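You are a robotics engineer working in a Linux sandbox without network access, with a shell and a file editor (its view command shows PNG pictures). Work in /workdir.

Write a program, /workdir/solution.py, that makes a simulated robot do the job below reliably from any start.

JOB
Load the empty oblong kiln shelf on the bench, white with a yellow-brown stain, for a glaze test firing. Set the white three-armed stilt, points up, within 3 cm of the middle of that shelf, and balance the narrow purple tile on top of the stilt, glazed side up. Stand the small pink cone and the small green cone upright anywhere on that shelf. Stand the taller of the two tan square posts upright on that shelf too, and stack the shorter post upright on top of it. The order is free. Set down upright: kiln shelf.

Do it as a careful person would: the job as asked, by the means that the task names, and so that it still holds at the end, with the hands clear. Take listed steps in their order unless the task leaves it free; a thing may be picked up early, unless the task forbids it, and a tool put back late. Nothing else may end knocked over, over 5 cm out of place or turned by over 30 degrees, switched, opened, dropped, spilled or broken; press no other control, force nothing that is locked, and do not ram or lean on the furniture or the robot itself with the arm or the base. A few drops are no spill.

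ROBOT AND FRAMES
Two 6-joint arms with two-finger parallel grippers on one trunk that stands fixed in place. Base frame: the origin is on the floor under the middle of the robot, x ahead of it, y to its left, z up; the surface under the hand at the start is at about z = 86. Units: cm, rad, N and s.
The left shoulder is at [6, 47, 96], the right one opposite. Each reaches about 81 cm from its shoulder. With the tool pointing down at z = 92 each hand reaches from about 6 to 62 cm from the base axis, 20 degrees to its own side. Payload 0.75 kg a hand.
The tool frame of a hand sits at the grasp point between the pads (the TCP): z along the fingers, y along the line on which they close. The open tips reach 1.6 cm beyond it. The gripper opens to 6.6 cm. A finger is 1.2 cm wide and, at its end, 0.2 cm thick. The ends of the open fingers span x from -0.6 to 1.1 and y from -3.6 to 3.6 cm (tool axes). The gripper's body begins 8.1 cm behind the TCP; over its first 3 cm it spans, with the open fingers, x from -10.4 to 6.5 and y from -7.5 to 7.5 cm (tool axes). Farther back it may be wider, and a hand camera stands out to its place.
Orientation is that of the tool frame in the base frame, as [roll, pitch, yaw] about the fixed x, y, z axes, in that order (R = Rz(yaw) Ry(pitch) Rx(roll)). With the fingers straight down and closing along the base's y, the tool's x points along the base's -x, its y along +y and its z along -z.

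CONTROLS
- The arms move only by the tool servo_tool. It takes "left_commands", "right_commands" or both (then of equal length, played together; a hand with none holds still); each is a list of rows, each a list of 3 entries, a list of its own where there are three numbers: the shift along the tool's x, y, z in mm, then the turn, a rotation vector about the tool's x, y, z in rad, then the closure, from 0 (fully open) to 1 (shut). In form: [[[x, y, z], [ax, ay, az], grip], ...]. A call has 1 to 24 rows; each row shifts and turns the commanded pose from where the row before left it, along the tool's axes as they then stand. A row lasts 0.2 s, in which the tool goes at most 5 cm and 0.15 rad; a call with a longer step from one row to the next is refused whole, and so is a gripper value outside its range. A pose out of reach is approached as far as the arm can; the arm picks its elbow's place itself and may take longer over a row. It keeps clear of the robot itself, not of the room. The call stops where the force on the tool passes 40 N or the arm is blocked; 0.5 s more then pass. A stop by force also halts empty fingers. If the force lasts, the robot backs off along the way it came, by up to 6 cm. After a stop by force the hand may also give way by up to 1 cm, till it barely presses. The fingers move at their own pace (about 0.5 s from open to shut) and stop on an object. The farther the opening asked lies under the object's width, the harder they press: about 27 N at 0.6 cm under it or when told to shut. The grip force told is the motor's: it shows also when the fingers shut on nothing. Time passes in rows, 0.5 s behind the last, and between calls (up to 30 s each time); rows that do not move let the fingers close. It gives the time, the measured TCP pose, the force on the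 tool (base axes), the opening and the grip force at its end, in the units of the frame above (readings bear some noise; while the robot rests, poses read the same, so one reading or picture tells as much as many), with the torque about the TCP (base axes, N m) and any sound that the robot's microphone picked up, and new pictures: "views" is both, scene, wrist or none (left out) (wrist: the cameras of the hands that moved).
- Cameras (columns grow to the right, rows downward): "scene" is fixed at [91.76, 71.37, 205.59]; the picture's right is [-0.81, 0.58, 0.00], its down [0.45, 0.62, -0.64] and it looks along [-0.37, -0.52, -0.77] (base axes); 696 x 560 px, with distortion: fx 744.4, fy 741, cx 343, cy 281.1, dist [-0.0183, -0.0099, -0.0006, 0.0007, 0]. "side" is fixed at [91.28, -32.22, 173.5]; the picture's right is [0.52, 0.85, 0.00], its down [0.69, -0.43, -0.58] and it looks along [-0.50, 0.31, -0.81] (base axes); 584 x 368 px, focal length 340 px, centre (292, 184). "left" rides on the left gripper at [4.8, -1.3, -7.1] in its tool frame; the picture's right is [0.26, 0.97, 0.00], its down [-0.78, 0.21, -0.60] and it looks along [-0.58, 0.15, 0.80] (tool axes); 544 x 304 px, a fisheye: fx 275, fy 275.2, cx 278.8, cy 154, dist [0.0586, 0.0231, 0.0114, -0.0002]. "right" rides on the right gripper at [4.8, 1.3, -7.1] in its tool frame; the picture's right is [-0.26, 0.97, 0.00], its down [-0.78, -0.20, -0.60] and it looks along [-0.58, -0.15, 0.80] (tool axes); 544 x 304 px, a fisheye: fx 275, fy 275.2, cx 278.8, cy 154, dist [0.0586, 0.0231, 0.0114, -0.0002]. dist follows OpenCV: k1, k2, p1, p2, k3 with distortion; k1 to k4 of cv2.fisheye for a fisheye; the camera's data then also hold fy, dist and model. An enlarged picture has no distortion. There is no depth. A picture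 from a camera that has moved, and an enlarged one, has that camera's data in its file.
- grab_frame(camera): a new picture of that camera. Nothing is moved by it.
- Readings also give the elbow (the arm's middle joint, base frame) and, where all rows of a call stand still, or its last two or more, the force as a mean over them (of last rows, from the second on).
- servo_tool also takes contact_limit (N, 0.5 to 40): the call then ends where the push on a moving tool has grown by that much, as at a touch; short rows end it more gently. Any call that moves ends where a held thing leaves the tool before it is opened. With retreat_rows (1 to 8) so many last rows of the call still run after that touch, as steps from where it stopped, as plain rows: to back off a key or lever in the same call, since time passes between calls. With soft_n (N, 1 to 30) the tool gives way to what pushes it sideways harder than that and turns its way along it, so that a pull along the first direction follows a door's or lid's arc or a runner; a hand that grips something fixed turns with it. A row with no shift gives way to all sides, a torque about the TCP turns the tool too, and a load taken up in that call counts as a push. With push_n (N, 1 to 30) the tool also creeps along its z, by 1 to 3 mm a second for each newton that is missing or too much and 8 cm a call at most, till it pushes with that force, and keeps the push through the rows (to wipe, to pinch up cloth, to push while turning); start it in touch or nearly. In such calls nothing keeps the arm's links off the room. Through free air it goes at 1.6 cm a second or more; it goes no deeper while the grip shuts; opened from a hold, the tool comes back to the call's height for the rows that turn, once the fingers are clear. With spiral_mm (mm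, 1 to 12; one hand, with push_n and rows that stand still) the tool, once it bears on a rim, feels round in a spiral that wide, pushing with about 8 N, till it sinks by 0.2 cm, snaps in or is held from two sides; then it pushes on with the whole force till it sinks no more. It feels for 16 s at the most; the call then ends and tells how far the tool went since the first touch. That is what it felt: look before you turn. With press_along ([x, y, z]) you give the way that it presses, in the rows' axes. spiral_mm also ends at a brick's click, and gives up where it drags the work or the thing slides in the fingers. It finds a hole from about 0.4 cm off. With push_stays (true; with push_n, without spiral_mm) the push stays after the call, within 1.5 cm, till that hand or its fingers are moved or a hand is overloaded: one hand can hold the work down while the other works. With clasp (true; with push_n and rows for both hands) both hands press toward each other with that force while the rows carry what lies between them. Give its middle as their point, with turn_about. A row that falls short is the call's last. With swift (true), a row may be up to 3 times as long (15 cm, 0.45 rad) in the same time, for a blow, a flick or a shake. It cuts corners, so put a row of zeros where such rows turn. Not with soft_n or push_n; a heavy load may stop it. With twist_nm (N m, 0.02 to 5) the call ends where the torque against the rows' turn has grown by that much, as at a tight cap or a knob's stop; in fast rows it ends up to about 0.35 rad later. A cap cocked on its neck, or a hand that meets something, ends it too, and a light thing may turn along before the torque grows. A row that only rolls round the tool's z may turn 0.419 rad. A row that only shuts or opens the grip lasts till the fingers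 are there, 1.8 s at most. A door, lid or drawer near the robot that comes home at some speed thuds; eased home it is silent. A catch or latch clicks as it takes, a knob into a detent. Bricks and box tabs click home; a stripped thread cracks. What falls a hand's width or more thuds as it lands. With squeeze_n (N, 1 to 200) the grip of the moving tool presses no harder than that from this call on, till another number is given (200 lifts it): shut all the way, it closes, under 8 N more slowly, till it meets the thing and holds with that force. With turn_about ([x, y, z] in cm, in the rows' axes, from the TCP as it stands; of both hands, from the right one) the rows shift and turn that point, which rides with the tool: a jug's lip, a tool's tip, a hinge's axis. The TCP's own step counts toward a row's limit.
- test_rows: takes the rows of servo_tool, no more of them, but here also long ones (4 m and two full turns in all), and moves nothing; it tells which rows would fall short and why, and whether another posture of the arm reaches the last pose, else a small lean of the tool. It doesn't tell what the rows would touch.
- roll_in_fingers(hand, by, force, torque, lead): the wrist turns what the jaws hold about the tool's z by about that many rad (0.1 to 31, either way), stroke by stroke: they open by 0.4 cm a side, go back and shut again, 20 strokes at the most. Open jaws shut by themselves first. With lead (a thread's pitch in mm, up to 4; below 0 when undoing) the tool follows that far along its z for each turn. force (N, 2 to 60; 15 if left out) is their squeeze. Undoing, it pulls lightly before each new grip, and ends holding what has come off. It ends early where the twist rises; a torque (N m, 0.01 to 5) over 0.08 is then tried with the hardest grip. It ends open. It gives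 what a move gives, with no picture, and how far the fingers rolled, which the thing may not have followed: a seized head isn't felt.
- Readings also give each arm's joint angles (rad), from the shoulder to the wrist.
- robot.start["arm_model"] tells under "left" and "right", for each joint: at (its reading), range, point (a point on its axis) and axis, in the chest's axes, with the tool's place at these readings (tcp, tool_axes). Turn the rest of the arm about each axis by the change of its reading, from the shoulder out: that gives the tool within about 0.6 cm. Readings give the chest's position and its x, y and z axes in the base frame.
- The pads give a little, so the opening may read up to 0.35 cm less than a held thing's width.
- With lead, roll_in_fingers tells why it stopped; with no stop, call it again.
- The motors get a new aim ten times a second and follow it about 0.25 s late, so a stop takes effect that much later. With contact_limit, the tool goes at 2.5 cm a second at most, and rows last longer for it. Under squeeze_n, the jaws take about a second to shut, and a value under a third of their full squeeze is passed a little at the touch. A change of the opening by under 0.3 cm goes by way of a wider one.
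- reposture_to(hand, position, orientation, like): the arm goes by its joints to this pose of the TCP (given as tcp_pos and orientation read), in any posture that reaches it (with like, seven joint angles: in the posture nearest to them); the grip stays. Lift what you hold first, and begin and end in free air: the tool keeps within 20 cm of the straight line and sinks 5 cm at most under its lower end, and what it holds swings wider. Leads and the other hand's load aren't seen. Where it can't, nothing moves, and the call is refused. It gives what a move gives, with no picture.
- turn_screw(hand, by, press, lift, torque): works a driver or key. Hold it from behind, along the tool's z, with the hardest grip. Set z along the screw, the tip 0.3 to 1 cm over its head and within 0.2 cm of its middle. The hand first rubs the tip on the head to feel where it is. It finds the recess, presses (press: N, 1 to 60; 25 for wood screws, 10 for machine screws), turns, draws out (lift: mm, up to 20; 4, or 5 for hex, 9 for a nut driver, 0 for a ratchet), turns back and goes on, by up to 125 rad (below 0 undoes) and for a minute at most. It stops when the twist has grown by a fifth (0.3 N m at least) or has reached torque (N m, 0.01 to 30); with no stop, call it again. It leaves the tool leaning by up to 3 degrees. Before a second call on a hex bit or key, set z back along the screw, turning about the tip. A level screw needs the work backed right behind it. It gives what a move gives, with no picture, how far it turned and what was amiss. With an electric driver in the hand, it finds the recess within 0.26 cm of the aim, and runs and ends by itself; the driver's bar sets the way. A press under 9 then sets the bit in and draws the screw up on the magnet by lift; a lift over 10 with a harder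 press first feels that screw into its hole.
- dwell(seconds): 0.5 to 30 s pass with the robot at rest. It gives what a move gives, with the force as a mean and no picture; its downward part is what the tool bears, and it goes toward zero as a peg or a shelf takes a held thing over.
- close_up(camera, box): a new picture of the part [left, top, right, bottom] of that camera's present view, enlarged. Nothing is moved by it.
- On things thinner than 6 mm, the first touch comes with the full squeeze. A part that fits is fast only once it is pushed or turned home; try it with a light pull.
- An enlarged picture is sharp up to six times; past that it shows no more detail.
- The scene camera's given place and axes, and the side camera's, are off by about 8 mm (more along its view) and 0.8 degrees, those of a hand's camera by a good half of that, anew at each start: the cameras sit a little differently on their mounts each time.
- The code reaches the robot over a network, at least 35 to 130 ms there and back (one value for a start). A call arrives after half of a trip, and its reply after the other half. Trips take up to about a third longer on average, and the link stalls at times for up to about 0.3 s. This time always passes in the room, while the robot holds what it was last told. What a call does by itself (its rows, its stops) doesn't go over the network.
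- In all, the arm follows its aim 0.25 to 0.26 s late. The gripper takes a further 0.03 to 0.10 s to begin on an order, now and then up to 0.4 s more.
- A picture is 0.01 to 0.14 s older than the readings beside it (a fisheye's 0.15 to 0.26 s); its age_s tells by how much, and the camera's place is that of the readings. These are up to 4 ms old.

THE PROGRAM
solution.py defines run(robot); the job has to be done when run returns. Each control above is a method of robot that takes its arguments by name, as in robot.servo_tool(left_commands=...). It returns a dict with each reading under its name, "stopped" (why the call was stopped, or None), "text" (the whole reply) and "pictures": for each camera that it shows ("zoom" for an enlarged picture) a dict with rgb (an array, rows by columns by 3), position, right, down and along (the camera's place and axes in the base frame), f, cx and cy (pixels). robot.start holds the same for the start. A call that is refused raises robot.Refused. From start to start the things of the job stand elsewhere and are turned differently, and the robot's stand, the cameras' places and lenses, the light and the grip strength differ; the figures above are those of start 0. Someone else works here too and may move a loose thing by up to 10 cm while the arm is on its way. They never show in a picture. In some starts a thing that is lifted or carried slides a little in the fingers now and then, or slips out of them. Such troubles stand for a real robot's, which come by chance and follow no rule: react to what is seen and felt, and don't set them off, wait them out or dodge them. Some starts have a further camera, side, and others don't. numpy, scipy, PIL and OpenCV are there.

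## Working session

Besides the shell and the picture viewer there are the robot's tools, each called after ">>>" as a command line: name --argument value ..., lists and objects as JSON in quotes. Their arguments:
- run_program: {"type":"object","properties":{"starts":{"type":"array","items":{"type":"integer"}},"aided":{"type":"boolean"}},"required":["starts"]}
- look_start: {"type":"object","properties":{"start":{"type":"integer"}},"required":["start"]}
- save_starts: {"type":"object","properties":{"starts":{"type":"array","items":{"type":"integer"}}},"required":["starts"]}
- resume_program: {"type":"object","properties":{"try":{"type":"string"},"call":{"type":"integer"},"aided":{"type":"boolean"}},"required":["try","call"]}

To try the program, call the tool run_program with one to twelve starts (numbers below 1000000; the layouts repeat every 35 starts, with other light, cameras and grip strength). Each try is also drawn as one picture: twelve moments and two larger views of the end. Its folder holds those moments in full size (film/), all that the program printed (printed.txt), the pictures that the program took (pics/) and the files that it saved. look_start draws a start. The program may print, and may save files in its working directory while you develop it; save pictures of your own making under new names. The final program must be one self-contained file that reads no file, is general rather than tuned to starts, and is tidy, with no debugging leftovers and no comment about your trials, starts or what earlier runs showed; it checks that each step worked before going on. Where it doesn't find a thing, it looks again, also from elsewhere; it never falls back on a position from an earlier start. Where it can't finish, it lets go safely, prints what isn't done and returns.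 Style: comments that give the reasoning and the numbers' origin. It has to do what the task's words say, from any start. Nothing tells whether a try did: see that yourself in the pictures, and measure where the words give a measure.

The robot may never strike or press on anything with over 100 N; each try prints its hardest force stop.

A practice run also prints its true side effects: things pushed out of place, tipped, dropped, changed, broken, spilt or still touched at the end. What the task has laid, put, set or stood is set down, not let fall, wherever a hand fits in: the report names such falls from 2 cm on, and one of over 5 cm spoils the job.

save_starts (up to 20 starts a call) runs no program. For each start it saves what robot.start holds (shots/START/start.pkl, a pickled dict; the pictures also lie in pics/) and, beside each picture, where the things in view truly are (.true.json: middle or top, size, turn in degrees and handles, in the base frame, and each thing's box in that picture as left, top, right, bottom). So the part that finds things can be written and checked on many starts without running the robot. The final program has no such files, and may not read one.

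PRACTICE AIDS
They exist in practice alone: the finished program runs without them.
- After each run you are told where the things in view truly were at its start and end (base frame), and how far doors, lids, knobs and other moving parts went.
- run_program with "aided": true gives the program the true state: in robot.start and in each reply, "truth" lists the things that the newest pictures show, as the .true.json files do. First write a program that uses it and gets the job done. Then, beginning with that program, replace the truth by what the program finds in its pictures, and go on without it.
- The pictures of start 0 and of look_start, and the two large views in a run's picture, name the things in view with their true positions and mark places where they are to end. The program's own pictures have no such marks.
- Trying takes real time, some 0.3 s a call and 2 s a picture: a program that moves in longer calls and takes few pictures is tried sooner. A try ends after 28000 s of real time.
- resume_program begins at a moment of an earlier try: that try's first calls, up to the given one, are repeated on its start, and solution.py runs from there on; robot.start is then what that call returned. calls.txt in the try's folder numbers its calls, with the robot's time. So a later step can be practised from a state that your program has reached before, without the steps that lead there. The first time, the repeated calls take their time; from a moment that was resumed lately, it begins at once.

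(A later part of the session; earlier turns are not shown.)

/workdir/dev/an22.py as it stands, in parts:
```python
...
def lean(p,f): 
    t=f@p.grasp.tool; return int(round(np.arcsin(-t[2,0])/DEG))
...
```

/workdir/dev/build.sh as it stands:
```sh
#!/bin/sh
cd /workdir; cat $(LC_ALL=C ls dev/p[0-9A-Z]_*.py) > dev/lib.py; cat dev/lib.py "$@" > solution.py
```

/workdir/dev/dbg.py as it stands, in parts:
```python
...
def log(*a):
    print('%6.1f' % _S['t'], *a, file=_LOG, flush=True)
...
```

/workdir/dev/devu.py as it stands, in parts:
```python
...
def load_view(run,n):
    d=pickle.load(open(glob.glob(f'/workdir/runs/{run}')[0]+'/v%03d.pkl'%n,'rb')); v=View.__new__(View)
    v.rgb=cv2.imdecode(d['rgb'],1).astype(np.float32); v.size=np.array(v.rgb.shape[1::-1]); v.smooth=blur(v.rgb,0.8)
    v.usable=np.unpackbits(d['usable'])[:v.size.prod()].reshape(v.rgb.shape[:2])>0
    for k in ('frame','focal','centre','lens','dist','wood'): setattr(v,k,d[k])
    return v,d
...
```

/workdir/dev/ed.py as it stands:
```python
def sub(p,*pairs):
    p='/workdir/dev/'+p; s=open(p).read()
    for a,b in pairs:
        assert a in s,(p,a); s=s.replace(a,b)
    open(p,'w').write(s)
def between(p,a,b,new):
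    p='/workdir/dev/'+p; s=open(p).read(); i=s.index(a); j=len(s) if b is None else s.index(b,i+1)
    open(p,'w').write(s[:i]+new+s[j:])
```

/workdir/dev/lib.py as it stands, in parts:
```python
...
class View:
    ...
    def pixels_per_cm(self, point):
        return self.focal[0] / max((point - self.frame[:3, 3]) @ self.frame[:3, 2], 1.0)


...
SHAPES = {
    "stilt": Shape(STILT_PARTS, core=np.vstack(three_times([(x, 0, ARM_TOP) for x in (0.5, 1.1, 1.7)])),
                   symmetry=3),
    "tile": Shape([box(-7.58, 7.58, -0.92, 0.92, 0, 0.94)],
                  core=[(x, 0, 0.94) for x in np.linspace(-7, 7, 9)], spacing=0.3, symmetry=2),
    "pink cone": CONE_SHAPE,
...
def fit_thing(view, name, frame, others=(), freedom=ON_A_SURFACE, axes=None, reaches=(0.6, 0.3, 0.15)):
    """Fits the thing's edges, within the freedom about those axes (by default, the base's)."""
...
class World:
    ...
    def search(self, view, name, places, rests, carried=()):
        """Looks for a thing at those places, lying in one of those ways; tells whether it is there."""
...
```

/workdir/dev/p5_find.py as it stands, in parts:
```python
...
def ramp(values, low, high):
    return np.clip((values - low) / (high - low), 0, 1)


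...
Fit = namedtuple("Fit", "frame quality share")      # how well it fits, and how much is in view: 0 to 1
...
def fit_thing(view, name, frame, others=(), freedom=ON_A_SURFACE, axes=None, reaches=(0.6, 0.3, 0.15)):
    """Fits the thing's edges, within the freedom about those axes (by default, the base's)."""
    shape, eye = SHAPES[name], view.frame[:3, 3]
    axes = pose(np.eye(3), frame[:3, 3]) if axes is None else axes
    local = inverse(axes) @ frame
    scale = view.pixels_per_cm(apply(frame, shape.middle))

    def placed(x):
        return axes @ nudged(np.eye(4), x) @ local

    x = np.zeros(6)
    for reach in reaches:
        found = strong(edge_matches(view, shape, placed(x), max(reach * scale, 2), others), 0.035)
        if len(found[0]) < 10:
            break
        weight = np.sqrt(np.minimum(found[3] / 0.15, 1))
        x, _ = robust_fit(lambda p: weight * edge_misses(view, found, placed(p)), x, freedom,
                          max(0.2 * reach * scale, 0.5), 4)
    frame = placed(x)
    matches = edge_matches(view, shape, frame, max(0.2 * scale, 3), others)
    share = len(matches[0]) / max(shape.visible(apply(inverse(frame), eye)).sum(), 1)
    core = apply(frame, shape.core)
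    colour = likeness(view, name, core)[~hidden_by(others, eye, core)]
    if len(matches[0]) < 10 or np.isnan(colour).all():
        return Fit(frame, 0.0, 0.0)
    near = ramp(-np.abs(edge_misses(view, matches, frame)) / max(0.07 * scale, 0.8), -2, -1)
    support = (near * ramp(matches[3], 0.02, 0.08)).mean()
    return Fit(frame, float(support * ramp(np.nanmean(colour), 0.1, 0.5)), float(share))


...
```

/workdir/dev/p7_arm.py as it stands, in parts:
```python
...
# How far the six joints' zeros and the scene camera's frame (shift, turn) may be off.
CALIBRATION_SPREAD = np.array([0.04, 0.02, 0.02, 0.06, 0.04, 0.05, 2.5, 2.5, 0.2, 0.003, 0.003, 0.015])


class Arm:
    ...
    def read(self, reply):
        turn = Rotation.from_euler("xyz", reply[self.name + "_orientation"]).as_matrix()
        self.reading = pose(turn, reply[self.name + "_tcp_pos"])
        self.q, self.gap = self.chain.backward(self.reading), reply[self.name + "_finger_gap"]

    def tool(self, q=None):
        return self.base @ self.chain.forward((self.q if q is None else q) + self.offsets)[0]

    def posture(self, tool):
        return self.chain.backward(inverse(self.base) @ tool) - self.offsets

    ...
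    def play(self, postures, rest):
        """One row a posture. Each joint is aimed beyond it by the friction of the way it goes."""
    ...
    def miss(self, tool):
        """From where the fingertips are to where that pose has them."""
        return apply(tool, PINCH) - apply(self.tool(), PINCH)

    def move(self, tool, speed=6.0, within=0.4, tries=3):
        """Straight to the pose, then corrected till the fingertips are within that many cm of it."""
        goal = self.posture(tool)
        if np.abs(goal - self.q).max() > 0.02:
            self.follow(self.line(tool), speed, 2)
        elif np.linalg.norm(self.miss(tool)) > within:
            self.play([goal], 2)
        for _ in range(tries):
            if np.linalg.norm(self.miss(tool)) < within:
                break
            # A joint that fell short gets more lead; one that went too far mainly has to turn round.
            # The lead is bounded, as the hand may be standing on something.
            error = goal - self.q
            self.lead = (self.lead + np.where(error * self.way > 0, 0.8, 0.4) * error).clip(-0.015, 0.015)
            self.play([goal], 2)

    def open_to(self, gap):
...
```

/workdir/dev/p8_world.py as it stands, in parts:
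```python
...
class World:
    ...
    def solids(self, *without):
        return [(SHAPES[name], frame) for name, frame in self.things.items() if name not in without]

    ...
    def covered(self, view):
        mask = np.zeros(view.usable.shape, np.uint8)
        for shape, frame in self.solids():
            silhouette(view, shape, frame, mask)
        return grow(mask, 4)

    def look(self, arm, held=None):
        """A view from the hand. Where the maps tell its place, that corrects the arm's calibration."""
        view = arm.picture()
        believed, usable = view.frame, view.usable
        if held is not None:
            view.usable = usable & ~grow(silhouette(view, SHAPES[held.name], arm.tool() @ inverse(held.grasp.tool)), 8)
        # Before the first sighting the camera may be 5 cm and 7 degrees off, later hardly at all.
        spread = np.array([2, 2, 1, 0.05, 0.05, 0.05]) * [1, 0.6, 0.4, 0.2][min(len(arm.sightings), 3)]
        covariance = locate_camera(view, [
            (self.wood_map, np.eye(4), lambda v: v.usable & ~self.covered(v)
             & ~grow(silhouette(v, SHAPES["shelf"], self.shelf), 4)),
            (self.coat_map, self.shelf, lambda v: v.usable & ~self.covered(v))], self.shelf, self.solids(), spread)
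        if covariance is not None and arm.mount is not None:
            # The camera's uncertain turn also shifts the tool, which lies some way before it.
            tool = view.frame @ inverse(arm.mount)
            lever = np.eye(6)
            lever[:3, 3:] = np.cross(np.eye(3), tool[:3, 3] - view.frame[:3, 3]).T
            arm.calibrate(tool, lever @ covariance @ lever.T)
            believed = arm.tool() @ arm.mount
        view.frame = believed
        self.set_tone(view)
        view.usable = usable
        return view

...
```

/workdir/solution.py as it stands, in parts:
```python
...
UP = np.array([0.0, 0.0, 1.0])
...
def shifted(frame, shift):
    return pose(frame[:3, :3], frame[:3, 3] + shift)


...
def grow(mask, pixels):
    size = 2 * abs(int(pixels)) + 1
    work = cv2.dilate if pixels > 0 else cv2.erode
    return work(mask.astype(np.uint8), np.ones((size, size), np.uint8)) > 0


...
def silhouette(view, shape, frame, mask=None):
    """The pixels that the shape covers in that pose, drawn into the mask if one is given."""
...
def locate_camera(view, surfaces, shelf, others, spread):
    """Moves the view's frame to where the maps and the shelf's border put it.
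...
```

```bash
cd /workdir/dev && cat > an37.py <<'EOF'
import re,glob,sys,numpy as np
np.set_printoptions(precision=2,suppress=True,linewidth=170)
rows=[]
for f in sorted(sum((glob.glob(f'/workdir/runs/{a}*/log.txt') for a in sys.argv[1:]),[])):
    for l in open(f):
        if 'PLAN' in l: name=l.split('PLAN')[1][:7]; lean=re.search(r'lean (\S+)',l)
        if ' move ' in l: last=l
        if 'gap 0 ->' in l or 'force on the tool' in l and 'CALL' in l:
            m=re.search(r'miss \[(.*?)\].*calls (\d+) lead \[(.*?)\]',last)
            rows.append((f.split('/')[-2],name,lean[1],np.array(m[1].split(),float),int(m[2]),np.array(m[3].split(),float),l[7:40].strip()))
print(len(rows),np.bincount([r[4] for r in rows]), 'z miss',np.percentile([r[3][2] for r in rows],[0,5,25,50,75,95,100]))
for r in rows:
    if r[4]>=4 or np.abs(r[5]).max()>9: print(*r)
EOF
python an37.py 012 014 015
```

```text
186 [ 0 91 51 25 10  9] z miss [-1.34 -0.09  0.    0.04  0.08  0.12  0.17]
012_start105  tile 5 28 [-0.09 -0.09  0.04] 5 [-1. -1.  0.  1. -1. -2.] gap 0 -> 1.81 c100
012_start142  pink c 10 [-0.02 -0.06 -0.07] 3 [ -1.   0.   4. -11.  -3.   3.] gap 0 -> 2.5 c194
012_start142  tall p 46 [ 0.01 -0.02 -0.  ] 3 [ 2. -9. 10. -1. -1.  2.] gap 0 -> 4.16 c277
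012_start142  short  41 [ 0.02 -0.07 -0.01] 4 [ 1. -6.  7. -1.  1. -0.] gap 0 -> 3.74 c312
012_start253  green  46 [ 0.03  0.03 -0.03] 4 [-2. -9. -1.  2. -1. -1.] gap 0 -> 3.26 c155
012_start364  green  28 [-0.07  0.09  0.08] 2 [-1. -1.  1. -8. -5. 11.] gap 0 -> 2.49 c155
014_start1000  stilt  35 [-0.   -0.06  0.1 ] 4 [ 1.  2. -8. -6.  4.  7.] gap 0 -> 1.06 c55
014_start1000  pink c 20 [-0.07 -0.04 -0.08] 3 [-10.   2.  -1.   3.  -0. -12.] gap 0 -> 3.29 c123
014_start1000  short  56 [ 0.11 -0.01  0.09] 3 [ -2. -11.  15.   2.  -1.  -7.] gap 0 -> 3.78 c223
014_start1074  green  28 [0.1  0.05 0.17] 5 [-2. -2. -1.  2. -2. -5.] gap 0 -> 2.45 c158
014_start1111  green  10 [-0.06 -0.01 -0.05] 5 [ 2. -2.  1.  5.  3. -2.] gap 0 -> 2.49 c159
014_start1148  short  46 [ 0.01 -0.08 -0.03] 2 [-0.  5. -8. -8.  2. 12.] gap 0 -> 3.76 c212
014_start1259  stilt  20 [-0.05  0.03  0.07] 4 [ 1.  1. -4. -1.  1.  2.] gap 0 -> 1.1 c57
014_start1333  tall p 0 [-0.07 -0.03 -0.02] 4 [ 1. -6. -1. -1. -1. -1.] gap 0 -> 4.18 c187
015_start1444  stilt  0 [ 0.01  0.03 -0.09] 4 [-1. -1.  3. -1. -2.  4.] gap 0 -> 1.08 c56
015_start1481  short  50 [ 0.06 -0.02 -0.08] 4 [ 1. -5.  3.  1. -1.  1.] gap 0 -> 3.72 c251
015_start1518  short  20 [-0.1  -0.1   0.02] 2 [ 3. -2. -1. -5.  2. 13.] gap 0 -> 3.76 c207
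015_start1555  short  20 [-0.04 -0.01 -0.07] 2 [ 2. -1. -0. -9. -2. 12.] gap 0 -> 3.73 c274
015_start1592  stilt  35 [-0.01  0.25 -0.88] 5 [-11.  15.   1.   9.  -4.   8.] CALL 95 servo_tool stopped in r
015_start1592  stilt  -35 [-0.06  0.24 -1.34] 5 [  4.  15.   3. -15. -15.  15.] gap 0 -> 1.1 c133
015_start1592  tile 5 35 [-0.37 -0.   -0.83] 5 [ 15.  15. -10.   0.  10.  -1.] gap 0 -> 1.82 c171
015_start1592  pink c 28 [-0.33  0.16 -0.95] 5 [14. 15.  5.  5.  2.  3.] gap 0 -> 2.47 c208
015_start1629  green  41 [-0.06  0.09 -0.01] 3 [ -2.  -5.  15.   5.  -3. -10.] gap 0 -> 2.47 c150
015_start1666  tile 4 20 [ 0.03 -0.01  0.03] 4 [ 5. -1. -1. -1.  1.  4.] gap 0 -> 1.8 c88
015_start1740  green  20 [-0.01  0.   -0.04] 4 [  9. -13.   6.  -3.   2.  13.] gap 0 -> 2.51 c146
015_start1777  green  10 [-0.07 -0.01  0.09] 4 [-2.  1. -5.  5.  0. -0.] gap 0 -> 2.5 c147
015_start1814  stilt  50 [ 0.05  0.22 -0.09] 5 [-15.   4.   3.  15.   0.  -3.] CALL 58 servo_tool stopped in r
015_start1814  pink c 35 [-0.04 -0.02  0.08] 2 [  1.   6.  -1. -13.   2.  13.] gap 0 -> 3.27 c183
015_start1814  tall p 28 [ 0.06 -0.17  0.14] 5 [ 0.  1.  0. -1. -1. -0.] gap 0 -> 4.14 c248
```

```bash
cd /workdir/dev && cat > an38.py <<'EOF'
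from devu import *
import re,lib
ol=lib.likeness
for run in sorted(glob.glob('/workdir/runs/01[45]_*')):
    run=run.split('/')[-1]; kind=None
    for l in open(f'/workdir/runs/{run}/log.txt'):
        m=re.search(r'(look \w+|scene) v(\d+)',l)
        if m: kind,n=m[1],int(m[2])
        m=re.search(r'check (.*?) (True|False) q(\S+) s(\S+) \[(.*?)\]',l)
        if m and float(m[3])<0.75 and 'look' in kind:
            v,d=load_view(run,n); name=m[1]; others=[(SHAPES[k],f) for k,f in d['things'].items() if k!=name]+([(SHAPES[d['held'][0]],d['held'][1])] if d['held'] else [])
            lib.likeness=ol; a=fit_thing(v,name,d['things'][name],others)
            lib.likeness=lambda v,n,p: ol(v,n,p)*0+1; b=fit_thing(v,name,d['things'][name],others)
            print(run[9:],n,name,m[2],'q',m[3],'s',m[4],'moved %.1f'%np.linalg.norm(np.array(m[5].split(),float)),'| q %.2f edges only %.2f scale %.0f'%(a.quality,b.quality,v.pixels_per_cm(d['things'][name][:3,3])))
EOF
OMP_NUM_THREADS=1 timeout 500 python an38.py
```

```text
1259 14 tile True q 0.00 s 1.00 moved 6.4 | q 0.00 edges only 0.22 scale 15
1444 47 short post True q 0.00 s 1.00 moved 8.8 | q 0.00 edges only 0.20 scale 22
1555 15 stilt True q 0.00 s 0.99 moved 5.1 | q 0.00 edges only 0.25 scale 20
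1592 9 pink cone False q 0.02 s 0.48 moved 0.0 | q 0.02 edges only 0.06 scale 12
1592 12 pink cone True q 0.36 s 0.64 moved 2.2 | q 0.36 edges only 0.36 scale 12
1592 16 stilt False q 0.17 s 1.00 moved 0.0 | q 0.17 edges only 0.85 scale 32
1592 24 stilt False q 0.00 s 1.00 moved 0.0 | q 0.00 edges only 0.81 scale 35
1592 37 stilt False q 0.19 s 0.40 moved 0.0 | q 0.19 edges only 0.19 scale 17
1592 59 short post False q 0.00 s 1.00 moved 0.0 | q 0.00 edges only 0.23 scale 19
1629 8 stilt True q 0.00 s 0.82 moved 9.4 | q 0.00 edges only 0.08 scale 17
1666 36 green cone True q 0.71 s 1.00 moved 0.1 | q 0.71 edges only 0.71 scale 20
1777 40 short post True q 0.06 s 1.00 moved 8.3 | q 0.06 edges only 0.17 scale 22
```

```bash
cd /workdir/dev && python - <<'EOF'
from ed import *
sub('p5_find.py',('''    return Fit(frame, float(support * ramp(np.nanmean(colour), 0.1, 0.5)), float(share))''',
'''    # In the hand's shade the stilt's white takes on the bench's colour; so near, its outline is proof enough.
    tint = max(ramp(np.nanmean(colour), 0.1, 0.5), 0.9 * (name == "stilt" and scale > 15))
    return Fit(frame, float(support * tint), float(share))'''))
sub('p7_arm.py',('''            self.lead = (self.lead + np.where(error * self.way > 0, 0.8, 0.4) * error).clip(-0.015, 0.015)
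            self.play([goal], 2)
''','''            self.lead = (self.lead + np.where(error * self.way > 0, 0.8, 0.4) * error).clip(-MOST_LEAD, MOST_LEAD)
            self.play([goal], 2)
        if np.linalg.norm(self.miss(tool)) > within and np.abs(self.lead).max() == MOST_LEAD:
            # It does stand on something, and eases off so that the fingers can move without dragging.
            self.lead[:] = 0
            self.play([self.posture(shifted(self.tool(), 0.12 * UP))], 2)
'''),
('''CALIBRATION_SPREAD = np.array([0.04, 0.02, 0.02, 0.06, 0.04, 0.05, 2.5, 2.5, 0.2, 0.003, 0.003, 0.015])
''','''CALIBRATION_SPREAD = np.array([0.04, 0.02, 0.02, 0.06, 0.04, 0.05, 2.5, 2.5, 0.2, 0.003, 0.003, 0.015])
MOST_LEAD = 0.015       # rad a joint, which presses with 15 to 25 N
'''))
sub('p8_world.py',('''        # Before the first sighting the camera may be 5 cm and 7 degrees off, later hardly at all.
        spread = np.array([2, 2, 1, 0.05, 0.05, 0.05]) * [1, 0.6, 0.4, 0.2][min(len(arm.sightings), 3)]
        covariance = locate_camera(view, [
            (self.wood_map, np.eye(4), lambda v: v.usable & ~self.covered(v)
             & ~grow(silhouette(v, SHAPES["shelf"], self.shelf), 4)),
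            (self.coat_map, self.shelf, lambda v: v.usable & ~self.covered(v))], self.shelf, self.solids(), spread)
''','''        surfaces = [(self.wood_map, np.eye(4), lambda v: v.usable & ~self.covered(v)
                     & ~grow(silhouette(v, SHAPES["shelf"], self.shelf), 4)),
                    (self.coat_map, self.shelf, lambda v: v.usable & ~self.covered(v))]
        # Before the first sighting the camera may be 5 cm and 7 degrees off, later hardly at all.
        for share in ([1, 0.6, 0.4, 0.2][min(len(arm.sightings), 3)], 0.7):
            covariance = locate_camera(view, surfaces, self.shelf, self.solids(),
                                       share * np.array([2, 2, 1, 0.05, 0.05, 0.05]))
            if covariance is not None:
                break
'''))
EOF
sh build.sh dev/dbg.py; python -c "import ast;ast.parse(open('/workdir/solution.py').read())"; cp p*.py ../keep/
```

```text
(no output)
```

>>> run_program --starts '[1592,1814,1888,1925,1962,1999,2036,2073,2110,2147,2184,2221]' --aided true

```text
start 1592: the program ran to its end; ended at 509 s after 253 calls; force stops 0; side effects: none; picture: runs/018_start1592/film.png
truly, at the start (base frame, cm): kiln stilt middle [37.7, 6.0, 87.2], turned -131.0 degrees; half kiln shelf top [65.0, 18.0, 88.2], turned -109.0 degrees; liner tile middle [40.8, -9.4, 86.5], turned -99.0 degrees; firing cone middle [29.6, -1.7, 87.1], turned 94.0 degrees; guard cone middle [44.8, -27.1, 87.1], turned 13.0 degrees; kiln post middle [31.7, 18.7, 91.1], turned 79.0 degrees; short kiln post middle [40.0, 34.7, 88.5], turned -161.0 degrees; firing cone tip middle [29.6, -1.6, 89.5], turned to 0.0 degrees (shut 0.0, open 95.0); guard cone tip middle [44.9, -27.1, 89.5], turned to 0.0 degrees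 (shut 0.0, open 95.0); half kiln shelf middle [65.0, 18.0, 87.1], turned -109.0 degrees
truly, at the end (base frame, cm): kiln stilt middle [65.6, 17.9, 89.4], turned -15.0 degrees; half kiln shelf top [65.0, 18.0, 88.2], turned -109.0 degrees; liner tile middle [64.6, 17.9, 89.9], turned -45.0 degrees; firing cone middle [53.3, 5.5, 89.3], turned 135.0 degrees; guard cone middle [60.1, -2.1, 89.3], turned 134.0 degrees; kiln post middle [62.4, 37.4, 93.3], turned 74.0 degrees; short kiln post middle [62.4, 37.4, 100.9], turned -105.0 degrees; kitchen scale tare button middle [54.4, 69.5, 87.9], slid to -0.0 (shut 0.0, open 0.2)
truly, parts that move: firing cone tip turns from 0 (shut) to 95 (open) degrees: 0 at the start, 0 to 0 on the way, 0 at the end; guard cone tip turns from 0 (shut) to 95 (open) degrees: 0 at the start, 0 to 0 on the way, 0 at the end; kitchen scale tare button slides from 0 (shut) to 2 (open) mm: -0 at the start, -0 to -0 on the way, -0 at the end
The shelf is loaded.
sim 509 real 887 cpu 111 calls 253 pics 58

start 1814: the program ran to its end; ended at 592 s after 292 calls; force stops 0; side effects: none; picture: runs/018_start1814/film.png
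truly, at the start (base frame, cm): kiln stilt middle [29.2, 22.8, 87.2], turned 179.0 degrees; half kiln shelf top [70.6, 6.7, 88.2], turned 92.0 degrees; liner tile middle [38.8, -0.1, 86.5], turned -64.0 degrees; firing cone middle [30.0, -18.5, 87.1], turned 83.0 degrees; guard cone middle [40.9, -25.1, 87.1], turned 108.0 degrees; kiln post middle [49.8, 23.8, 91.1], turned 163.0 degrees; short kiln post middle [36.3, 39.4, 88.5], turned -17.0 degrees; firing cone tip middle [30.0, -18.4, 89.5], turned to 0.0 degrees (shut 0.0, open 95.0); guard cone tip middle [40.9, -25.0, 89.5], turned to 0.0 degrees (shut 0.0, open 95.0)
truly, at the end (base frame, cm): kiln stilt middle [69.5, 7.5, 89.4], turned 134.0 degrees; half kiln shelf top [70.6, 6.7, 88.2], turned 92.0 degrees; liner tile middle [70.1, 6.4, 89.9], turned -18.0 degrees; firing cone middle [64.8, -12.7, 89.3], turned 118.0 degrees; guard cone middle [62.4, -5.7, 89.3], turned -165.0 degrees; kiln post middle [61.2, 27.2, 93.3], turned 164.0 degrees; short kiln post middle [61.1, 27.2, 100.9], turned -107.0 degrees; kitchen scale tare button middle [54.4, 69.5, 87.9], slid to -0.0 (shut 0.0, open 0.2)
truly, parts that move: firing cone tip turns from 0 (shut) to 95 (open) degrees: 0 at the start, 0 to 0 on the way, 0 at the end; guard cone tip turns from 0 (shut) to 95 (open) degrees: 0 at the start, 0 to 0 on the way, 0 at the end; kitchen scale tare button slides from 0 (shut) to 2 (open) mm: -0 at the start, -0 to -0 on the way, -0 at the end
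Looking again, as the green cone is not where it was.
The shelf is loaded.
sim 592 real 1043 cpu 133 calls 292 pics 68

start 1888: the program ran to its end; ended at 663 s after 285 calls; force stops 0; side effects: stilt tipped; picture: runs/018_start1888/film.png
truly, at the start (base frame, cm): kiln stilt middle [32.4, 8.0, 87.2], turned -43.0 degrees; half kiln shelf top [59.6, 4.8, 88.2], turned -89.0 degrees; liner tile middle [40.8, -4.1, 86.5], turned 80.0 degrees; firing cone middle [30.3, -2.9, 87.1], turned 90.0 degrees; guard cone middle [34.2, -28.7, 87.1], turned 7.0 degrees; kiln post middle [41.8, 12.9, 91.1], turned 164.0 degrees; short kiln post middle [38.6, 37.7, 88.5], turned 35.0 degrees; firing cone tip middle [30.3, -2.8, 89.5], turned to 0.0 degrees (shut 0.0, open 95.0); guard cone tip middle [34.3, -28.6, 89.5], turned to 0.0 degrees (shut 0.0, open 95.0); half kiln shelf middle [59.6, 4.8, 87.1], turned -89.0 degrees
truly, at the end (base frame, cm): kiln stilt middle [54.3, 8.1, 89.4], turned -165.0 degrees; half kiln shelf top [59.6, 4.8, 88.2], turned -89.0 degrees; liner tile middle [40.8, -4.1, 86.5], turned 80.0 degrees; firing cone middle [53.1, -12.8, 89.3], turned 30.0 degrees; guard cone middle [61.5, -16.1, 89.3], turned -44.0 degrees; kiln post middle [52.3, 23.8, 93.3], turned 165.0 degrees; short kiln post middle [52.3, 23.7, 100.9], turned -16.0 degrees
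truly, parts that move: firing cone tip turns from 0 (shut) to 95 (open) degrees: 0 at the start, 0 to 0 on the way, 0 at the end; guard cone tip turns from 0 (shut) to 95 (open) degrees: 0 at the start, 0 to 0 on the way, 0 at the end; kitchen scale tare button slides from 0 (shut) to 2 (open) mm: -0 at the start, -0 to -0 on the way, -0 at the end
Looking again, as the stilt is not where it was.
Looking again, as stopped in row 13 (left hand): the held thing left the tool; the commanded pose is now the measured one.
Not done: stilt, tile.
sim 663 real 1121 cpu 209 calls 285 pics 72

start 1925: the program ran to its end; ended at 586 s after 261 calls; force stops 0; side effects: none; picture: runs/018_start1925/film.png
truly, at the start (base frame, cm): kiln stilt middle [26.6, 17.0, 87.2], turned -104.0 degrees; half kiln shelf top [61.6, 11.2, 88.2], turned 107.0 degrees; liner tile middle [33.8, -0.8, 86.5], turned -39.0 degrees; firing cone middle [24.5, -21.2, 87.1], turned -86.0 degrees; guard cone middle [29.4, -21.8, 87.1], turned -25.0 degrees; kiln post middle [34.7, 14.9, 91.1], turned 2.0 degrees; short kiln post middle [38.9, 39.4, 88.5], turned -13.0 degrees; firing cone tip middle [24.5, -21.3, 89.5], turned to 0.0 degrees (shut 0.0, open 95.0); guard cone tip middle [29.5, -21.9, 89.5], turned to 0.0 degrees (shut 0.0, open 95.0); half kiln shelf middle [61.6, 11.2, 87.1], turned 107.0 degrees
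truly, at the end (base frame, cm): kiln stilt middle [60.9, 10.9, 89.4], turned -136.0 degrees; half kiln shelf top [61.6, 11.2, 88.2], turned 107.0 degrees; liner tile middle [60.8, 10.8, 89.9], turned -45.0 degrees; firing cone middle [60.8, -9.0, 89.3], turned -57.0 degrees; guard cone middle [56.7, 27.8, 89.3], turned 14.0 degrees; kiln post middle [47.3, 28.7, 93.3], turned 75.0 degrees; short kiln post middle [47.4, 28.6, 100.9], turned -15.0 degrees; kitchen scale tare button middle [54.4, 69.5, 87.9], slid to -0.0 (shut 0.0, open 0.2)
truly, parts that move: firing cone tip turns from 0 (shut) to 95 (open) degrees: 0 at the start, 0 to 0 on the way, 0 at the end; guard cone tip turns from 0 (shut) to 95 (open) degrees: 0 at the start, 0 to 0 on the way, 0 at the end; kitchen scale tare button slides from 0 (shut) to 2 (open) mm: -0 at the start, -0 to -0 on the way, -0 at the end
Looking again, as stopped in row 15 (right hand): the held thing left the tool; the commanded pose is now the measured one.
The shelf is loaded.
sim 586 real 1073 cpu 177 calls 261 pics 64

start 1962: the program ran to its end; ended at 536 s after 250 calls; force stops 0; side effects: none; picture: runs/018_start1962/film.png
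truly, at the start (base frame, cm): kiln stilt middle [28.7, -5.3, 87.2], turned 61.0 degrees; half kiln shelf top [67.6, -21.7, 88.2], turned 88.0 degrees; liner tile middle [39.4, -28.8, 86.5], turned -140.0 degrees; firing cone middle [28.0, -21.2, 87.1], turned -97.0 degrees; guard cone middle [32.7, -39.1, 87.1], turned 85.0 degrees; kiln post middle [33.8, 8.9, 91.1], turned -164.0 degrees; short kiln post middle [27.3, 9.6, 88.5], turned -85.0 degrees; guard cone tip middle [32.7, -39.0, 89.5], turned to 0.0 degrees (shut 0.0, open 95.0); firing cone tip middle [27.9, -21.3, 89.5], turned to 0.0 degrees (shut 0.0, open 95.0); half kiln shelf middle [67.6, -21.7, 87.1], turned 88.0 degrees
truly, at the end (base frame, cm): kiln stilt middle [67.4, -21.1, 89.4], turned 89.0 degrees; half kiln shelf top [67.6, -21.7, 88.2], turned 88.0 degrees; liner tile middle [67.5, -21.4, 89.9], turned 0.0 degrees; firing cone middle [60.0, -38.9, 89.3], turned -166.0 degrees; guard cone middle [70.4, -42.7, 89.3], turned 16.0 degrees; kiln post middle [59.5, -5.6, 93.3], turned -134.0 degrees; short kiln post middle [59.6, -5.6, 100.9], turned -135.0 degrees
truly, parts that move: guard cone tip turns from 0 (shut) to 95 (open) degrees: 0 at the start, 0 to 0 on the way, 0 at the end; firing cone tip turns from 0 (shut) to 95 (open) degrees: 0 at the start, 0 to 0 on the way, 0 at the end; kitchen scale tare button slides from 0 (shut) to 2 (open) mm: -0 at the start, -0 to -0 on the way, -0 at the end; second kiln isolator lever turns from -40 (shut) to 40 (open) degrees: 40 at the start, 40 to 40 on the way, 40 at the end
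Looking again, as the stilt is not where it was.
The shelf is loaded.
sim 536 real 920 cpu 116 calls 250 pics 60

start 1999: the program ran to its end; ended at 497 s after 248 calls; force stops 0; side effects: none; picture: runs/018_start1999/film.png
truly, at the start (base frame, cm): kiln stilt middle [31.7, 9.7, 87.2], turned -24.0 degrees; half kiln shelf top [57.0, 9.9, 88.2], turned -90.0 degrees; liner tile middle [38.9, 1.3, 86.5], turned -93.0 degrees; firing cone middle [34.2, 1.5, 87.1], turned 61.0 degrees; guard cone middle [38.6, -16.6, 87.1], turned -147.0 degrees; kiln post middle [39.5, 22.9, 91.1], turned 152.0 degrees; short kiln post middle [28.7, 39.5, 88.5], turned -33.0 degrees; firing cone tip middle [34.3, 1.5, 89.5], turned to 0.0 degrees (shut 0.0, open 95.0); guard cone tip middle [38.6, -16.6, 89.5], turned to 0.0 degrees (shut 0.0, open 95.0); half kiln shelf middle [57.0, 9.9, 87.1], turned -90.0 degrees
truly, at the end (base frame, cm): kiln stilt middle [56.9, 9.6, 89.4], turned -118.0 degrees; half kiln shelf top [57.0, 9.9, 88.2], turned -90.0 degrees; liner tile middle [56.9, 9.7, 89.9], turned -28.0 degrees; firing cone middle [50.1, -7.4, 89.3], turned 47.0 degrees; guard cone middle [58.9, -11.0, 89.3], turned 135.0 degrees; kiln post middle [50.0, 27.4, 93.3], turned 150.0 degrees; short kiln post middle [50.1, 27.4, 100.9], turned -30.0 degrees
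truly, parts that move: firing cone tip turns from 0 (shut) to 95 (open) degrees: 0 at the start, 0 to 0 on the way, 0 at the end; guard cone tip turns from 0 (shut) to 95 (open) degrees: 0 at the start, 0 to 0 on the way, 0 at the end
The shelf is loaded.
sim 497 real 921 cpu 124 calls 248 pics 62

start 2036: the program ran to its end; ended at 515 s after 243 calls; force stops 0; side effects: none; picture: runs/018_start2036/film.png
truly, at the start (base frame, cm): kiln stilt middle [34.8, 16.5, 87.2], turned -118.0 degrees; half kiln shelf top [70.8, 11.4, 88.2], turned -108.0 degrees; liner tile middle [32.5, 3.7, 86.5], turned -27.0 degrees; firing cone middle [26.3, -6.1, 87.1], turned 173.0 degrees; guard cone middle [42.3, -24.8, 87.1], turned -150.0 degrees; kiln post middle [38.4, 24.6, 91.1], turned -82.0 degrees; short kiln post middle [31.9, 37.6, 88.5], turned 137.0 degrees; firing cone tip middle [26.2, -6.1, 89.5], turned to 0.0 degrees (shut 0.0, open 95.0); guard cone tip middle [42.3, -24.8, 89.5], turned to 0.0 degrees (shut 0.0, open 95.0)
truly, at the end (base frame, cm): kiln stilt middle [68.6, 12.3, 89.4], turned 135.0 degrees; half kiln shelf top [70.8, 11.4, 88.2], turned -108.0 degrees; liner tile middle [68.7, 11.4, 89.9], turned -16.0 degrees; firing cone middle [56.0, -5.7, 89.3], turned 31.0 degrees; guard cone middle [64.6, -8.1, 89.3], turned -43.0 degrees; kiln post middle [67.4, 28.9, 93.3], turned -17.0 degrees; short kiln post middle [67.4, 28.9, 100.9], turned -104.0 degrees
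truly, parts that move: firing cone tip turns from 0 (shut) to 95 (open) degrees: 0 at the start, 0 to 0 on the way, 0 at the end; guard cone tip turns from 0 (shut) to 95 (open) degrees: 0 at the start, 0 to 0 on the way, 0 at the end; kitchen scale tare button slides from 0 (shut) to 2 (open) mm: -0 at the start, -0 to -0 on the way, -0 at the end
The shelf is loaded.
sim 515 real 910 cpu 110 calls 243 pics 57

start 2073: the program ran to its end; ended at 533 s after 250 calls; force stops 0; side effects: none; picture: runs/018_start2073/film.png
truly, at the start (base frame, cm): kiln stilt middle [34.7, 9.2, 87.2], turned 1.0 degrees; half kiln shelf top [58.9, 14.0, 88.2], turned -89.0 degrees; liner tile middle [30.1, -3.7, 86.5], turned 78.0 degrees; firing cone middle [29.9, -17.1, 87.1], turned -26.0 degrees; guard cone middle [34.9, -28.9, 87.1], turned -170.0 degrees; kiln post middle [40.6, 26.2, 91.1], turned -55.0 degrees; short kiln post middle [30.3, 35.4, 88.5], turned -14.0 degrees; firing cone tip middle [30.0, -17.2, 89.5], turned to 0.0 degrees (shut 0.0, open 95.0); guard cone tip middle [34.8, -28.9, 89.5], turned to 0.0 degrees (shut 0.0, open 95.0); half kiln shelf middle [58.9, 14.0, 87.1], turned -89.0 degrees
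truly, at the end (base frame, cm): kiln stilt middle [59.3, 14.0, 89.4], turned 14.0 degrees; half kiln shelf top [58.9, 14.0, 88.2], turned -90.0 degrees; liner tile middle [58.5, 13.4, 89.9], turned 164.0 degrees; firing cone middle [52.2, -5.2, 89.3], turned 46.0 degrees; guard cone middle [60.8, -6.9, 89.3], turned -30.0 degrees; kiln post middle [51.8, 31.4, 93.3], turned -15.0 degrees; short kiln post middle [51.7, 31.4, 100.9], turned -15.0 degrees; kitchen scale tare button middle [54.4, 79.5, 87.9], slid to -0.0 (shut 0.0, open 0.2)
truly, parts that move: firing cone tip turns from 0 (shut) to 95 (open) degrees: 0 at the start, 0 to 0 on the way, 0 at the end; guard cone tip turns from 0 (shut) to 95 (open) degrees: 0 at the start, 0 to 0 on the way, 0 at the end; kitchen scale tare button slides from 0 (shut) to 2 (open) mm: -0 at the start, -0 to -0 on the way, -0 at the end
Looking again, as the green cone is not where it was.
The shelf is loaded.
sim 532 real 978 cpu 133 calls 250 pics 63

start 2110: the program ran to its end; ended at 502 s after 234 calls; force stops 0; side effects: none; picture: runs/018_start2110/film.png
truly, at the start (base frame, cm): kiln stilt middle [29.4, 20.1, 87.2], turned 80.0 degrees; half kiln shelf top [63.2, 14.9, 88.2], turned 85.0 degrees; liner tile middle [34.4, 0.3, 86.5], turned -134.0 degrees; firing cone middle [24.4, -6.6, 87.1], turned 113.0 degrees; guard cone middle [30.6, -25.1, 87.1], turned 146.0 degrees; kiln post middle [41.7, 23.6, 91.1], turned -12.0 degrees; short kiln post middle [31.5, 40.9, 88.5], turned 15.0 degrees; firing cone tip middle [24.3, -6.5, 89.5], turned to 0.0 degrees (shut 0.0, open 95.0); guard cone tip middle [30.5, -25.1, 89.5], turned to 0.0 degrees (shut 0.0, open 95.0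); half kiln shelf middle [63.2, 14.9, 87.1], turned 85.0 degrees
truly, at the end (base frame, cm): kiln stilt middle [63.5, 15.3, 89.4], turned 44.0 degrees; half kiln shelf top [63.2, 14.9, 88.2], turned 85.0 degrees; liner tile middle [63.3, 15.1, 89.9], turned -50.0 degrees; firing cone middle [57.9, 34.6, 89.3], turned 165.0 degrees; guard cone middle [52.8, -5.3, 89.3], turned -136.0 degrees; kiln post middle [55.5, 27.7, 93.3], turned -17.0 degrees; short kiln post middle [55.5, 27.7, 100.9], turned -17.0 degrees
truly, parts that move: firing cone tip turns from 0 (shut) to 95 (open) degrees: 0 at the start, 0 to 0 on the way, 0 at the end; guard cone tip turns from 0 (shut) to 95 (open) degrees: 0 at the start, 0 to 0 on the way, 0 at the end; kitchen scale tare button slides from 0 (shut) to 2 (open) mm: -0 at the start, -0 to -0 on the way, -0 at the end
The shelf is loaded.
sim 502 real 961 cpu 125 calls 234 pics 56

start 2147: the program ran to its end; ended at 547 s after 266 calls; force stops 0; side effects: none; picture: runs/018_start2147/film.png
truly, at the start (base frame, cm): kiln stilt middle [30.4, -6.0, 87.2], turned 75.0 degrees; half kiln shelf top [60.4, -12.2, 88.2], turned 86.0 degrees; liner tile middle [28.7, -16.8, 86.5], turned -161.0 degrees; firing cone middle [26.2, -26.9, 87.1], turned -93.0 degrees; guard cone middle [35.0, -23.4, 87.1], turned -3.0 degrees; kiln post middle [40.9, -3.3, 91.1], turned -123.0 degrees; short kiln post middle [26.9, 20.4, 88.5], turned -160.0 degrees; firing cone tip middle [26.2, -27.0, 89.5], turned to 0.0 degrees (shut 0.0, open 95.0); guard cone tip middle [35.1, -23.4, 89.5], turned to 0.0 degrees (shut 0.0, open 95.0); half kiln shelf middle [60.4, -12.2, 87.1], turned 86.0 degrees
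truly, at the end (base frame, cm): kiln stilt middle [60.2, -11.8, 89.4], turned 106.0 degrees; half kiln shelf top [60.4, -12.2, 88.2], turned 86.0 degrees; liner tile middle [60.1, -11.9, 89.9], turned -166.0 degrees; firing cone middle [52.1, -29.2, 89.3], turned -150.0 degrees; guard cone middle [66.2, -31.9, 89.3], turned 30.0 degrees; kiln post middle [53.4, 9.2, 93.3], turned -136.0 degrees; short kiln post middle [53.4, 9.3, 100.9], turned 132.0 degrees; kitchen scale tare button middle [54.4, 69.5, 87.9], slid to -0.0 (shut 0.0, open 0.2)
truly, parts that move: firing cone tip turns from 0 (shut) to 95 (open) degrees: 0 at the start, 0 to 0 on the way, 0 at the end; guard cone tip turns from 0 (shut) to 95 (open) degrees: 0 at the start, 0 to 0 on the way, 0 at the end; kitchen scale tare button slides from 0 (shut) to 2 (open) mm: -0 at the start, -0 to -0 on the way, -0 at the end
The shelf is loaded.
sim 547 real 1007 cpu 134 calls 266 pics 65

start 2184: the program ran to its end; ended at 479 s after 228 calls; force stops 0; side effects: none; picture: runs/018_start2184/film.png
truly, at the start (base frame, cm): kiln stilt middle [32.0, 21.0, 87.2], turned 36.0 degrees; half kiln shelf top [55.2, 1.6, 88.2], turned -91.0 degrees; liner tile middle [36.6, 2.8, 86.5], turned 98.0 degrees; firing cone middle [29.6, -7.0, 87.1], turned -85.0 degrees; guard cone middle [34.2, -26.8, 87.1], turned -28.0 degrees; kiln post middle [26.5, 32.8, 91.1], turned -84.0 degrees; short kiln post middle [35.6, 34.5, 88.5], turned -148.0 degrees; firing cone tip middle [29.6, -7.1, 89.5], turned to 0.0 degrees (shut 0.0, open 95.0); guard cone tip middle [34.2, -26.9, 89.5], turned to 0.0 degrees (shut 0.0, open 95.0); half kiln shelf middle [55.2, 1.6, 87.1], turned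 -91.0 degrees
truly, at the end (base frame, cm): kiln stilt middle [54.1, 2.0, 89.4], turned -120.0 degrees; half kiln shelf top [55.2, 1.6, 88.2], turned -91.0 degrees; liner tile middle [54.0, 2.3, 89.9], turned 151.0 degrees; firing cone middle [47.8, -15.7, 89.3], turned -151.0 degrees; guard cone middle [60.2, -17.6, 89.3], turned 31.0 degrees; kiln post middle [48.5, 20.9, 93.3], turned -120.0 degrees; short kiln post middle [48.5, 20.9, 100.9], turned -121.0 degrees
truly, parts that move: firing cone tip turns from 0 (shut) to 95 (open) degrees: 0 at the start, 0 to 0 on the way, 0 at the end; guard cone tip turns from 0 (shut) to 95 (open) degrees: 0 at the start, 0 to 0 on the way, 0 at the end
The shelf is loaded.
sim 479 real 864 cpu 109 calls 228 pics 57

start 2221: the program ran to its end; ended at 534 s after 256 calls; force stops 0; side effects: none; picture: runs/018_start2221/film.png
truly, at the start (base frame, cm): kiln stilt middle [38.9, -12.2, 87.2], turned -60.0 degrees; half kiln shelf top [71.5, -17.1, 88.2], turned -57.0 degrees; liner tile middle [35.7, -20.9, 86.5], turned -13.0 degrees; firing cone middle [41.6, -29.2, 87.1], turned 74.0 degrees; guard cone middle [37.2, -42.3, 87.1], turned 44.0 degrees; kiln post middle [42.5, -0.3, 91.1], turned -4.0 degrees; short kiln post middle [35.2, 22.3, 88.5], turned 67.0 degrees; firing cone tip middle [41.6, -29.1, 89.5], turned to 0.0 degrees (shut 0.0, open 95.0); guard cone tip middle [37.3, -42.2, 89.5], turned to 0.0 degrees (shut 0.0, open 95.0); half kiln shelf middle [71.5, -17.1, 87.1], turned -57.0 degrees
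truly, at the end (base frame, cm): kiln stilt middle [71.2, -17.9, 89.4], turned -14.0 degrees; half kiln shelf top [71.5, -17.1, 88.2], turned -57.0 degrees; liner tile middle [70.6, -17.3, 89.9], turned 16.0 degrees; firing cone middle [57.2, -7.7, 89.3], turned -135.0 degrees; guard cone middle [72.8, -35.1, 89.3], turned 17.0 degrees; kiln post middle [60.2, 0.5, 93.3], turned 45.0 degrees; short kiln post middle [60.4, 0.5, 100.9], turned -46.0 degrees
truly, parts that move: firing cone tip turns from 0 (shut) to 95 (open) degrees: 0 at the start, 0 to 0 on the way, 0 at the end; guard cone tip turns from 0 (shut) to 95 (open) degrees: 0 at the start, 0 to 0 on the way, 0 at the end; kitchen scale tare button slides from 0 (shut) to 2 (open) mm: -0 at the start, -0 to -0 on the way, -0 at the end
Looking again, as the short post is not where it was.
The shelf is loaded.
sim 534 real 878 cpu 104 calls 256 pics 61
```

```bash
cd /workdir; for s in 1888 1925; do echo == $s; n=$(grep -n "held thing left" runs/018_start$s/log.txt | head -1 | cut -d: -f1); sed -n "$((n-12)),$((n+24))p" runs/018_start$s/log.txt | cut -c1-190; done; python - <<'EOF'
import json,glob
for f in sorted(glob.glob('/workdir/runs/018_start1888/pics/*'))[-3:]: print(f)
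EOF
```

```text
== 1888
 546.3   move left [37.93 38.53 94.02] first None miss [ 0.11 -0.04  0.27] 0.7 deg calls 0 lead [ 0.  0. -1.  0.  0.  0.]
 551.6   move left [38.47 38.9  90.29] first [ 0.16 -0.18  0.25] miss [-0.02 -0.07  0.02] 0.2 deg calls 2 lead [ 2. -1. -2. -6. -0.  7.]
 552.4   look left v049 c234 was off [-0.    0.02  0.01] [ 0.02 -0.01 -0.  ] deg sd 0.02 
 552.4    check short post True q0.91 s1.00 [0.02 0.02 0.  ] [-0.   0.   0.2] 
 557.4   move left [38.74 39.1  88.52] first [ 0.14 -0.18  0.13] miss [ 0.04 -0.02 -0.  ] 0.2 deg calls 2 lead [ 3.  1. -3. -3.  1.  2.]
 558.8   gap 0 -> 3.73 c237
 560.9       TRUTH short post [38.3 37.7 89.2] y34.0 t0 foot 86.7
 560.9   move left [38.7  39.11 90.82] first [0.13 0.03 0.13] miss [0.13 0.03 0.13] 0.1 deg calls 1 lead [ 1.  0. -2. -2.  0.  1.]
 561.7   look left v050 c240 was off [ 0.01 -0.03 -0.01] [0.04 0.02 0.  ] deg sd 0.02 
 561.7    in hand q0.98 s0.80 u0.38 [0.62 0.05 1.43] [-0.16  1.29 -0.01] gap 3.74 (38.44 39.06 86.67 y35 t1.2)
 561.7  replan short post 2.1 1s left False -> (52.43 25.11 98.35 y-15) lean 21 at [ 0.04 -0.01  4.07] c240
 569.4       TRUTH short post [43.1 37.2 88.5] y9.0 t0 foot 86.0
 569.4   CALL 241 servo_tool stopped in row 13 (left hand): the held thing left the tool; the commanded pose is now the measured one | stopped in row 13 (left hand): the held thing left the 
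 569.4 TROUBLE stopped in row 13 (left hand): the held thing left the tool; the commanded pose is now the measured one c241
 570.5 TROUBLE the short post has slipped out c242
 571.7   gap 1.6 -> 1.6 c243
 576.2   move left [50.55 37.52 98.56] first [ 0.12  0.03 -1.49] miss [ 0.01  0.06 -0.95] 1.2 deg calls 2 lead [-1. 13. -0.  4. -0. -3.]
 577.0   sync left c246 [  0. -18.  -7.  -1.  -1.   0.]
 583.6   scene v051 c249
 583.6   scene v052 c250 [59.18  5.55 90.2 ]
 583.6    search stilt False 0.6s
 583.6    check stilt False q0.16 s1.00 [0. 0. 0.] [0. 0. 0.] LOST
 583.6   scene v053 c251 [51.78 37.71 88.  ]
 583.6    search short post (43.20 38.64 86.00 y9) 1.1s
 583.6    check short post True q0.00 s0.86 [-8.58  0.93 -0.  ] [ 0.   -0.    0.17] 
 583.6    search stilt False 1.7s
 583.6    search stilt False 2.8s
 583.6 PLAN short post 2.8 9s left (43.20 38.64 86.00 y9) -> (52.43 25.11 98.35 y-15) lean 10 at [0.   0.   2.52] c251
 601.5   gap 6.2 -> 6.22 c252
 606.5   look left v054 c255 was off [-0.04  0.02  0.03] [ 0.05 -0.01  0.03] deg sd 0.02 
 606.5    check short post True q1.00 s1.00 [ 0.02 -0.06 -0.  ] [ 0.   -0.   -0.42] 
 606.5   move left [42.75 38.51 94.01] first None miss [ 0.09 -0.16  0.2 ] 0.8 deg calls 0 lead [-0.  2. -0.  0. -0. -0.]
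 611.7   move left [43.07 38.56 90.31] first [0.08 0.06 0.26] miss [ 0.04 -0.06  0.08] 0.1 deg calls 2 lead [-1. -3.  2.  1. -5. -2.]
 612.5   look left v055 c259 was off [-0.   -0.02  0.01] [ 0.04  0.   -0.02] deg sd 0.02 
 612.5    check short post True q0.98 s1.00 [ 0.02  0.01 -0.  ] [0.   0.   0.28] 
 616.3   move left [43.24 38.59 88.51] first [ 0.08 -0.08  0.08] miss [ 0.08 -0.08  0.08] 0.2 deg calls 1 lead [-1. -1.  1.  1. -2. -1.]
 617.6       TRUTH short post [43.1 37.4 88.5] y9.0 t0 foot 86.0
== 1925
 323.7   move right [ 26.44 -20.88  94.65] first None miss [ 0.03 -0.05  0.22] 0.2 deg calls 0 lead [-0.  0. -0. -0.  0.  0.]
 328.5   move right [ 28.61 -21.92  88.2 ] first [0.07 0.04 0.02] miss [0.07 0.04 0.02] 0.1 deg calls 1 lead [-0.  0. -0. -0.  0.  0.]
 329.3   look right v030 c149 was off [-0.03  0.02  0.  ] [-0.01 -0.05  0.08] deg sd 0.02 
 329.3    check green cone True q0.99 s1.00 [ 0.04 -0.03  0.  ] [-0.   -0.   -0.18] 
 333.8   move right [ 29.22 -22.23  86.51] first [0.14 0.04 0.08] miss [0.06 0.06 0.09] 0.4 deg calls 2 lead [-4.  1. -3.  1.  1. -2.]
 335.2   gap 0 -> 2.5 c152
 337.4       TRUTH green cone [ 29.3 -22.   89.1] y-27.0 t1 foot 88.0
 337.4   move right [ 29.16 -22.28  88.73] first [0.05 0.09 0.24] miss [0.05 0.09 0.24] 0.3 deg calls 1 lead [-2.  1. -1.  1.  1. -1.]
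 338.1   look right v031 c155 was off [-0.    0.01 -0.02] [-0.04  0.03 -0.07] deg sd 0.01 
 338.1    in hand q0.98 s0.59 u0.99 [-0.  0.  0.] [0. 0. 0.] gap 2.5 (29.24 -22.31 88.05 y-26)
 338.1  replan green cone 4.8 0s right False -> (56.63 -3.47 88.20 y30) lean 41 at [-0.03 -0.08  0.43] c155
 343.0       TRUTH green cone [ 42.9 -13.9  87.1] y-60.0 t0 foot 86.0
 343.0   CALL 156 servo_tool stopped in row 15 (right hand): the held thing left the tool; the commanded pose is now the measured one | stopped in row 15 (right hand): the held thing left th
 343.0 TROUBLE stopped in row 15 (right hand): the held thing left the tool; the commanded pose is now the measured one c156
 344.2 TROUBLE the green cone has slipped out c157
 345.6       TRUTH green cone [ 43.  -14.3  87.1] y-61.0 t0 foot 86.0
 345.6   gap 1.62 -> 1.58 c158
 350.3   move right [ 40.77 -12.8   95.4 ] first [ 0.13  0.04 -1.08] miss [ 0.14 -0.04 -0.82] 0.8 deg calls 2 lead [-3.  9. -4. 12. -2. -4.]
 351.1   sync right c161 [  1. -20.  -5. -11.  -1.   8.]
 361.4   scene v032 c165
 361.4   scene v033 c166 [ 43.41 -12.65  88.  ]
 361.4    search green cone (42.77 -14.69 86.00 y-61) 1.5s
 361.4    check green cone True q0.03 s1.00 [-0.64 -2.04  0.  ] [ -0.     0.   -63.53] 
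 361.4 PLAN green cone 5.2 5s left (42.77 -14.69 86.00 y-61) -> (56.65 27.54 88.20 y15) lean 41 at [0.   0.   0.51] c166
 369.9   gap 5.0 -> 4.99 c167
 380.1   look left v034 c171 was off [ 0.03 -0.05  0.02] [0.06 0.04 0.02] deg sd 0.01 
 380.1    check green cone True q1.00 s1.00 [ 0.09 -0.11  0.  ] [-0.    0.   -0.71] 
 383.4   move left [ 41.4  -12.13  94.65] first [ 0.09  0.08 -0.11] miss [ 0.09  0.08 -0.11] 0.2 deg calls 1 lead [ 0. -0.  0.  0. -0. -0.]
 387.5   move left [ 42.56 -14.24  88.2 ] first [ 0.17  0.05 -0.19] miss [ 0.13  0.14 -0.08] 0.4 deg calls 2 lead [-1.  4. -4. -4.  0.  1.]
 388.3   look left v035 c176 was off [ 0.02 -0.02  0.02] [ 0.06 -0.   -0.05] deg sd 0.01 
 388.3    check green cone True q1.00 s1.00 [ 0.03 -0.01  0.  ] [-0.    0.    0.28] 
 392.1   move left [ 42.89 -14.81  86.51] first [ 0.04  0.03 -0.1 ] miss [ 0.04  0.03 -0.1 ] 0.5 deg calls 1 lead [-0.  2. -2. -2.  0.  1.]
 393.7   gap 0 -> 2.47 c178
 395.9       TRUTH green cone [ 42.7 -14.5  89.4] y-61.0 t0 foot 88.3
 395.9   move left [ 42.85 -14.84  88.92] first [ 0.    0.14 -0.08] miss [ 0.    0.14 -0.08] 0.4 deg calls 1 lead [-0.  1. -1. -1.  0.  0.]
 396.8   look left v036 c181 was off [-0.02  0.   -0.03] [-0.02  0.05 -0.04] deg sd 0.01 
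 396.8    in hand q0.96 s0.65 u0.89 [ 0.13 -0.02 -0.07] [-1.25  0.24 -0.32] gap 2.47 (42.63 -14.86 88.45 y-60)
/workdir/runs/018_start1888/pics/323_scene.png
/workdir/runs/018_start1888/pics/324_zoom.json
/workdir/runs/018_start1888/pics/324_zoom.png
```

View /workdir/runs/018_start1888/film.png

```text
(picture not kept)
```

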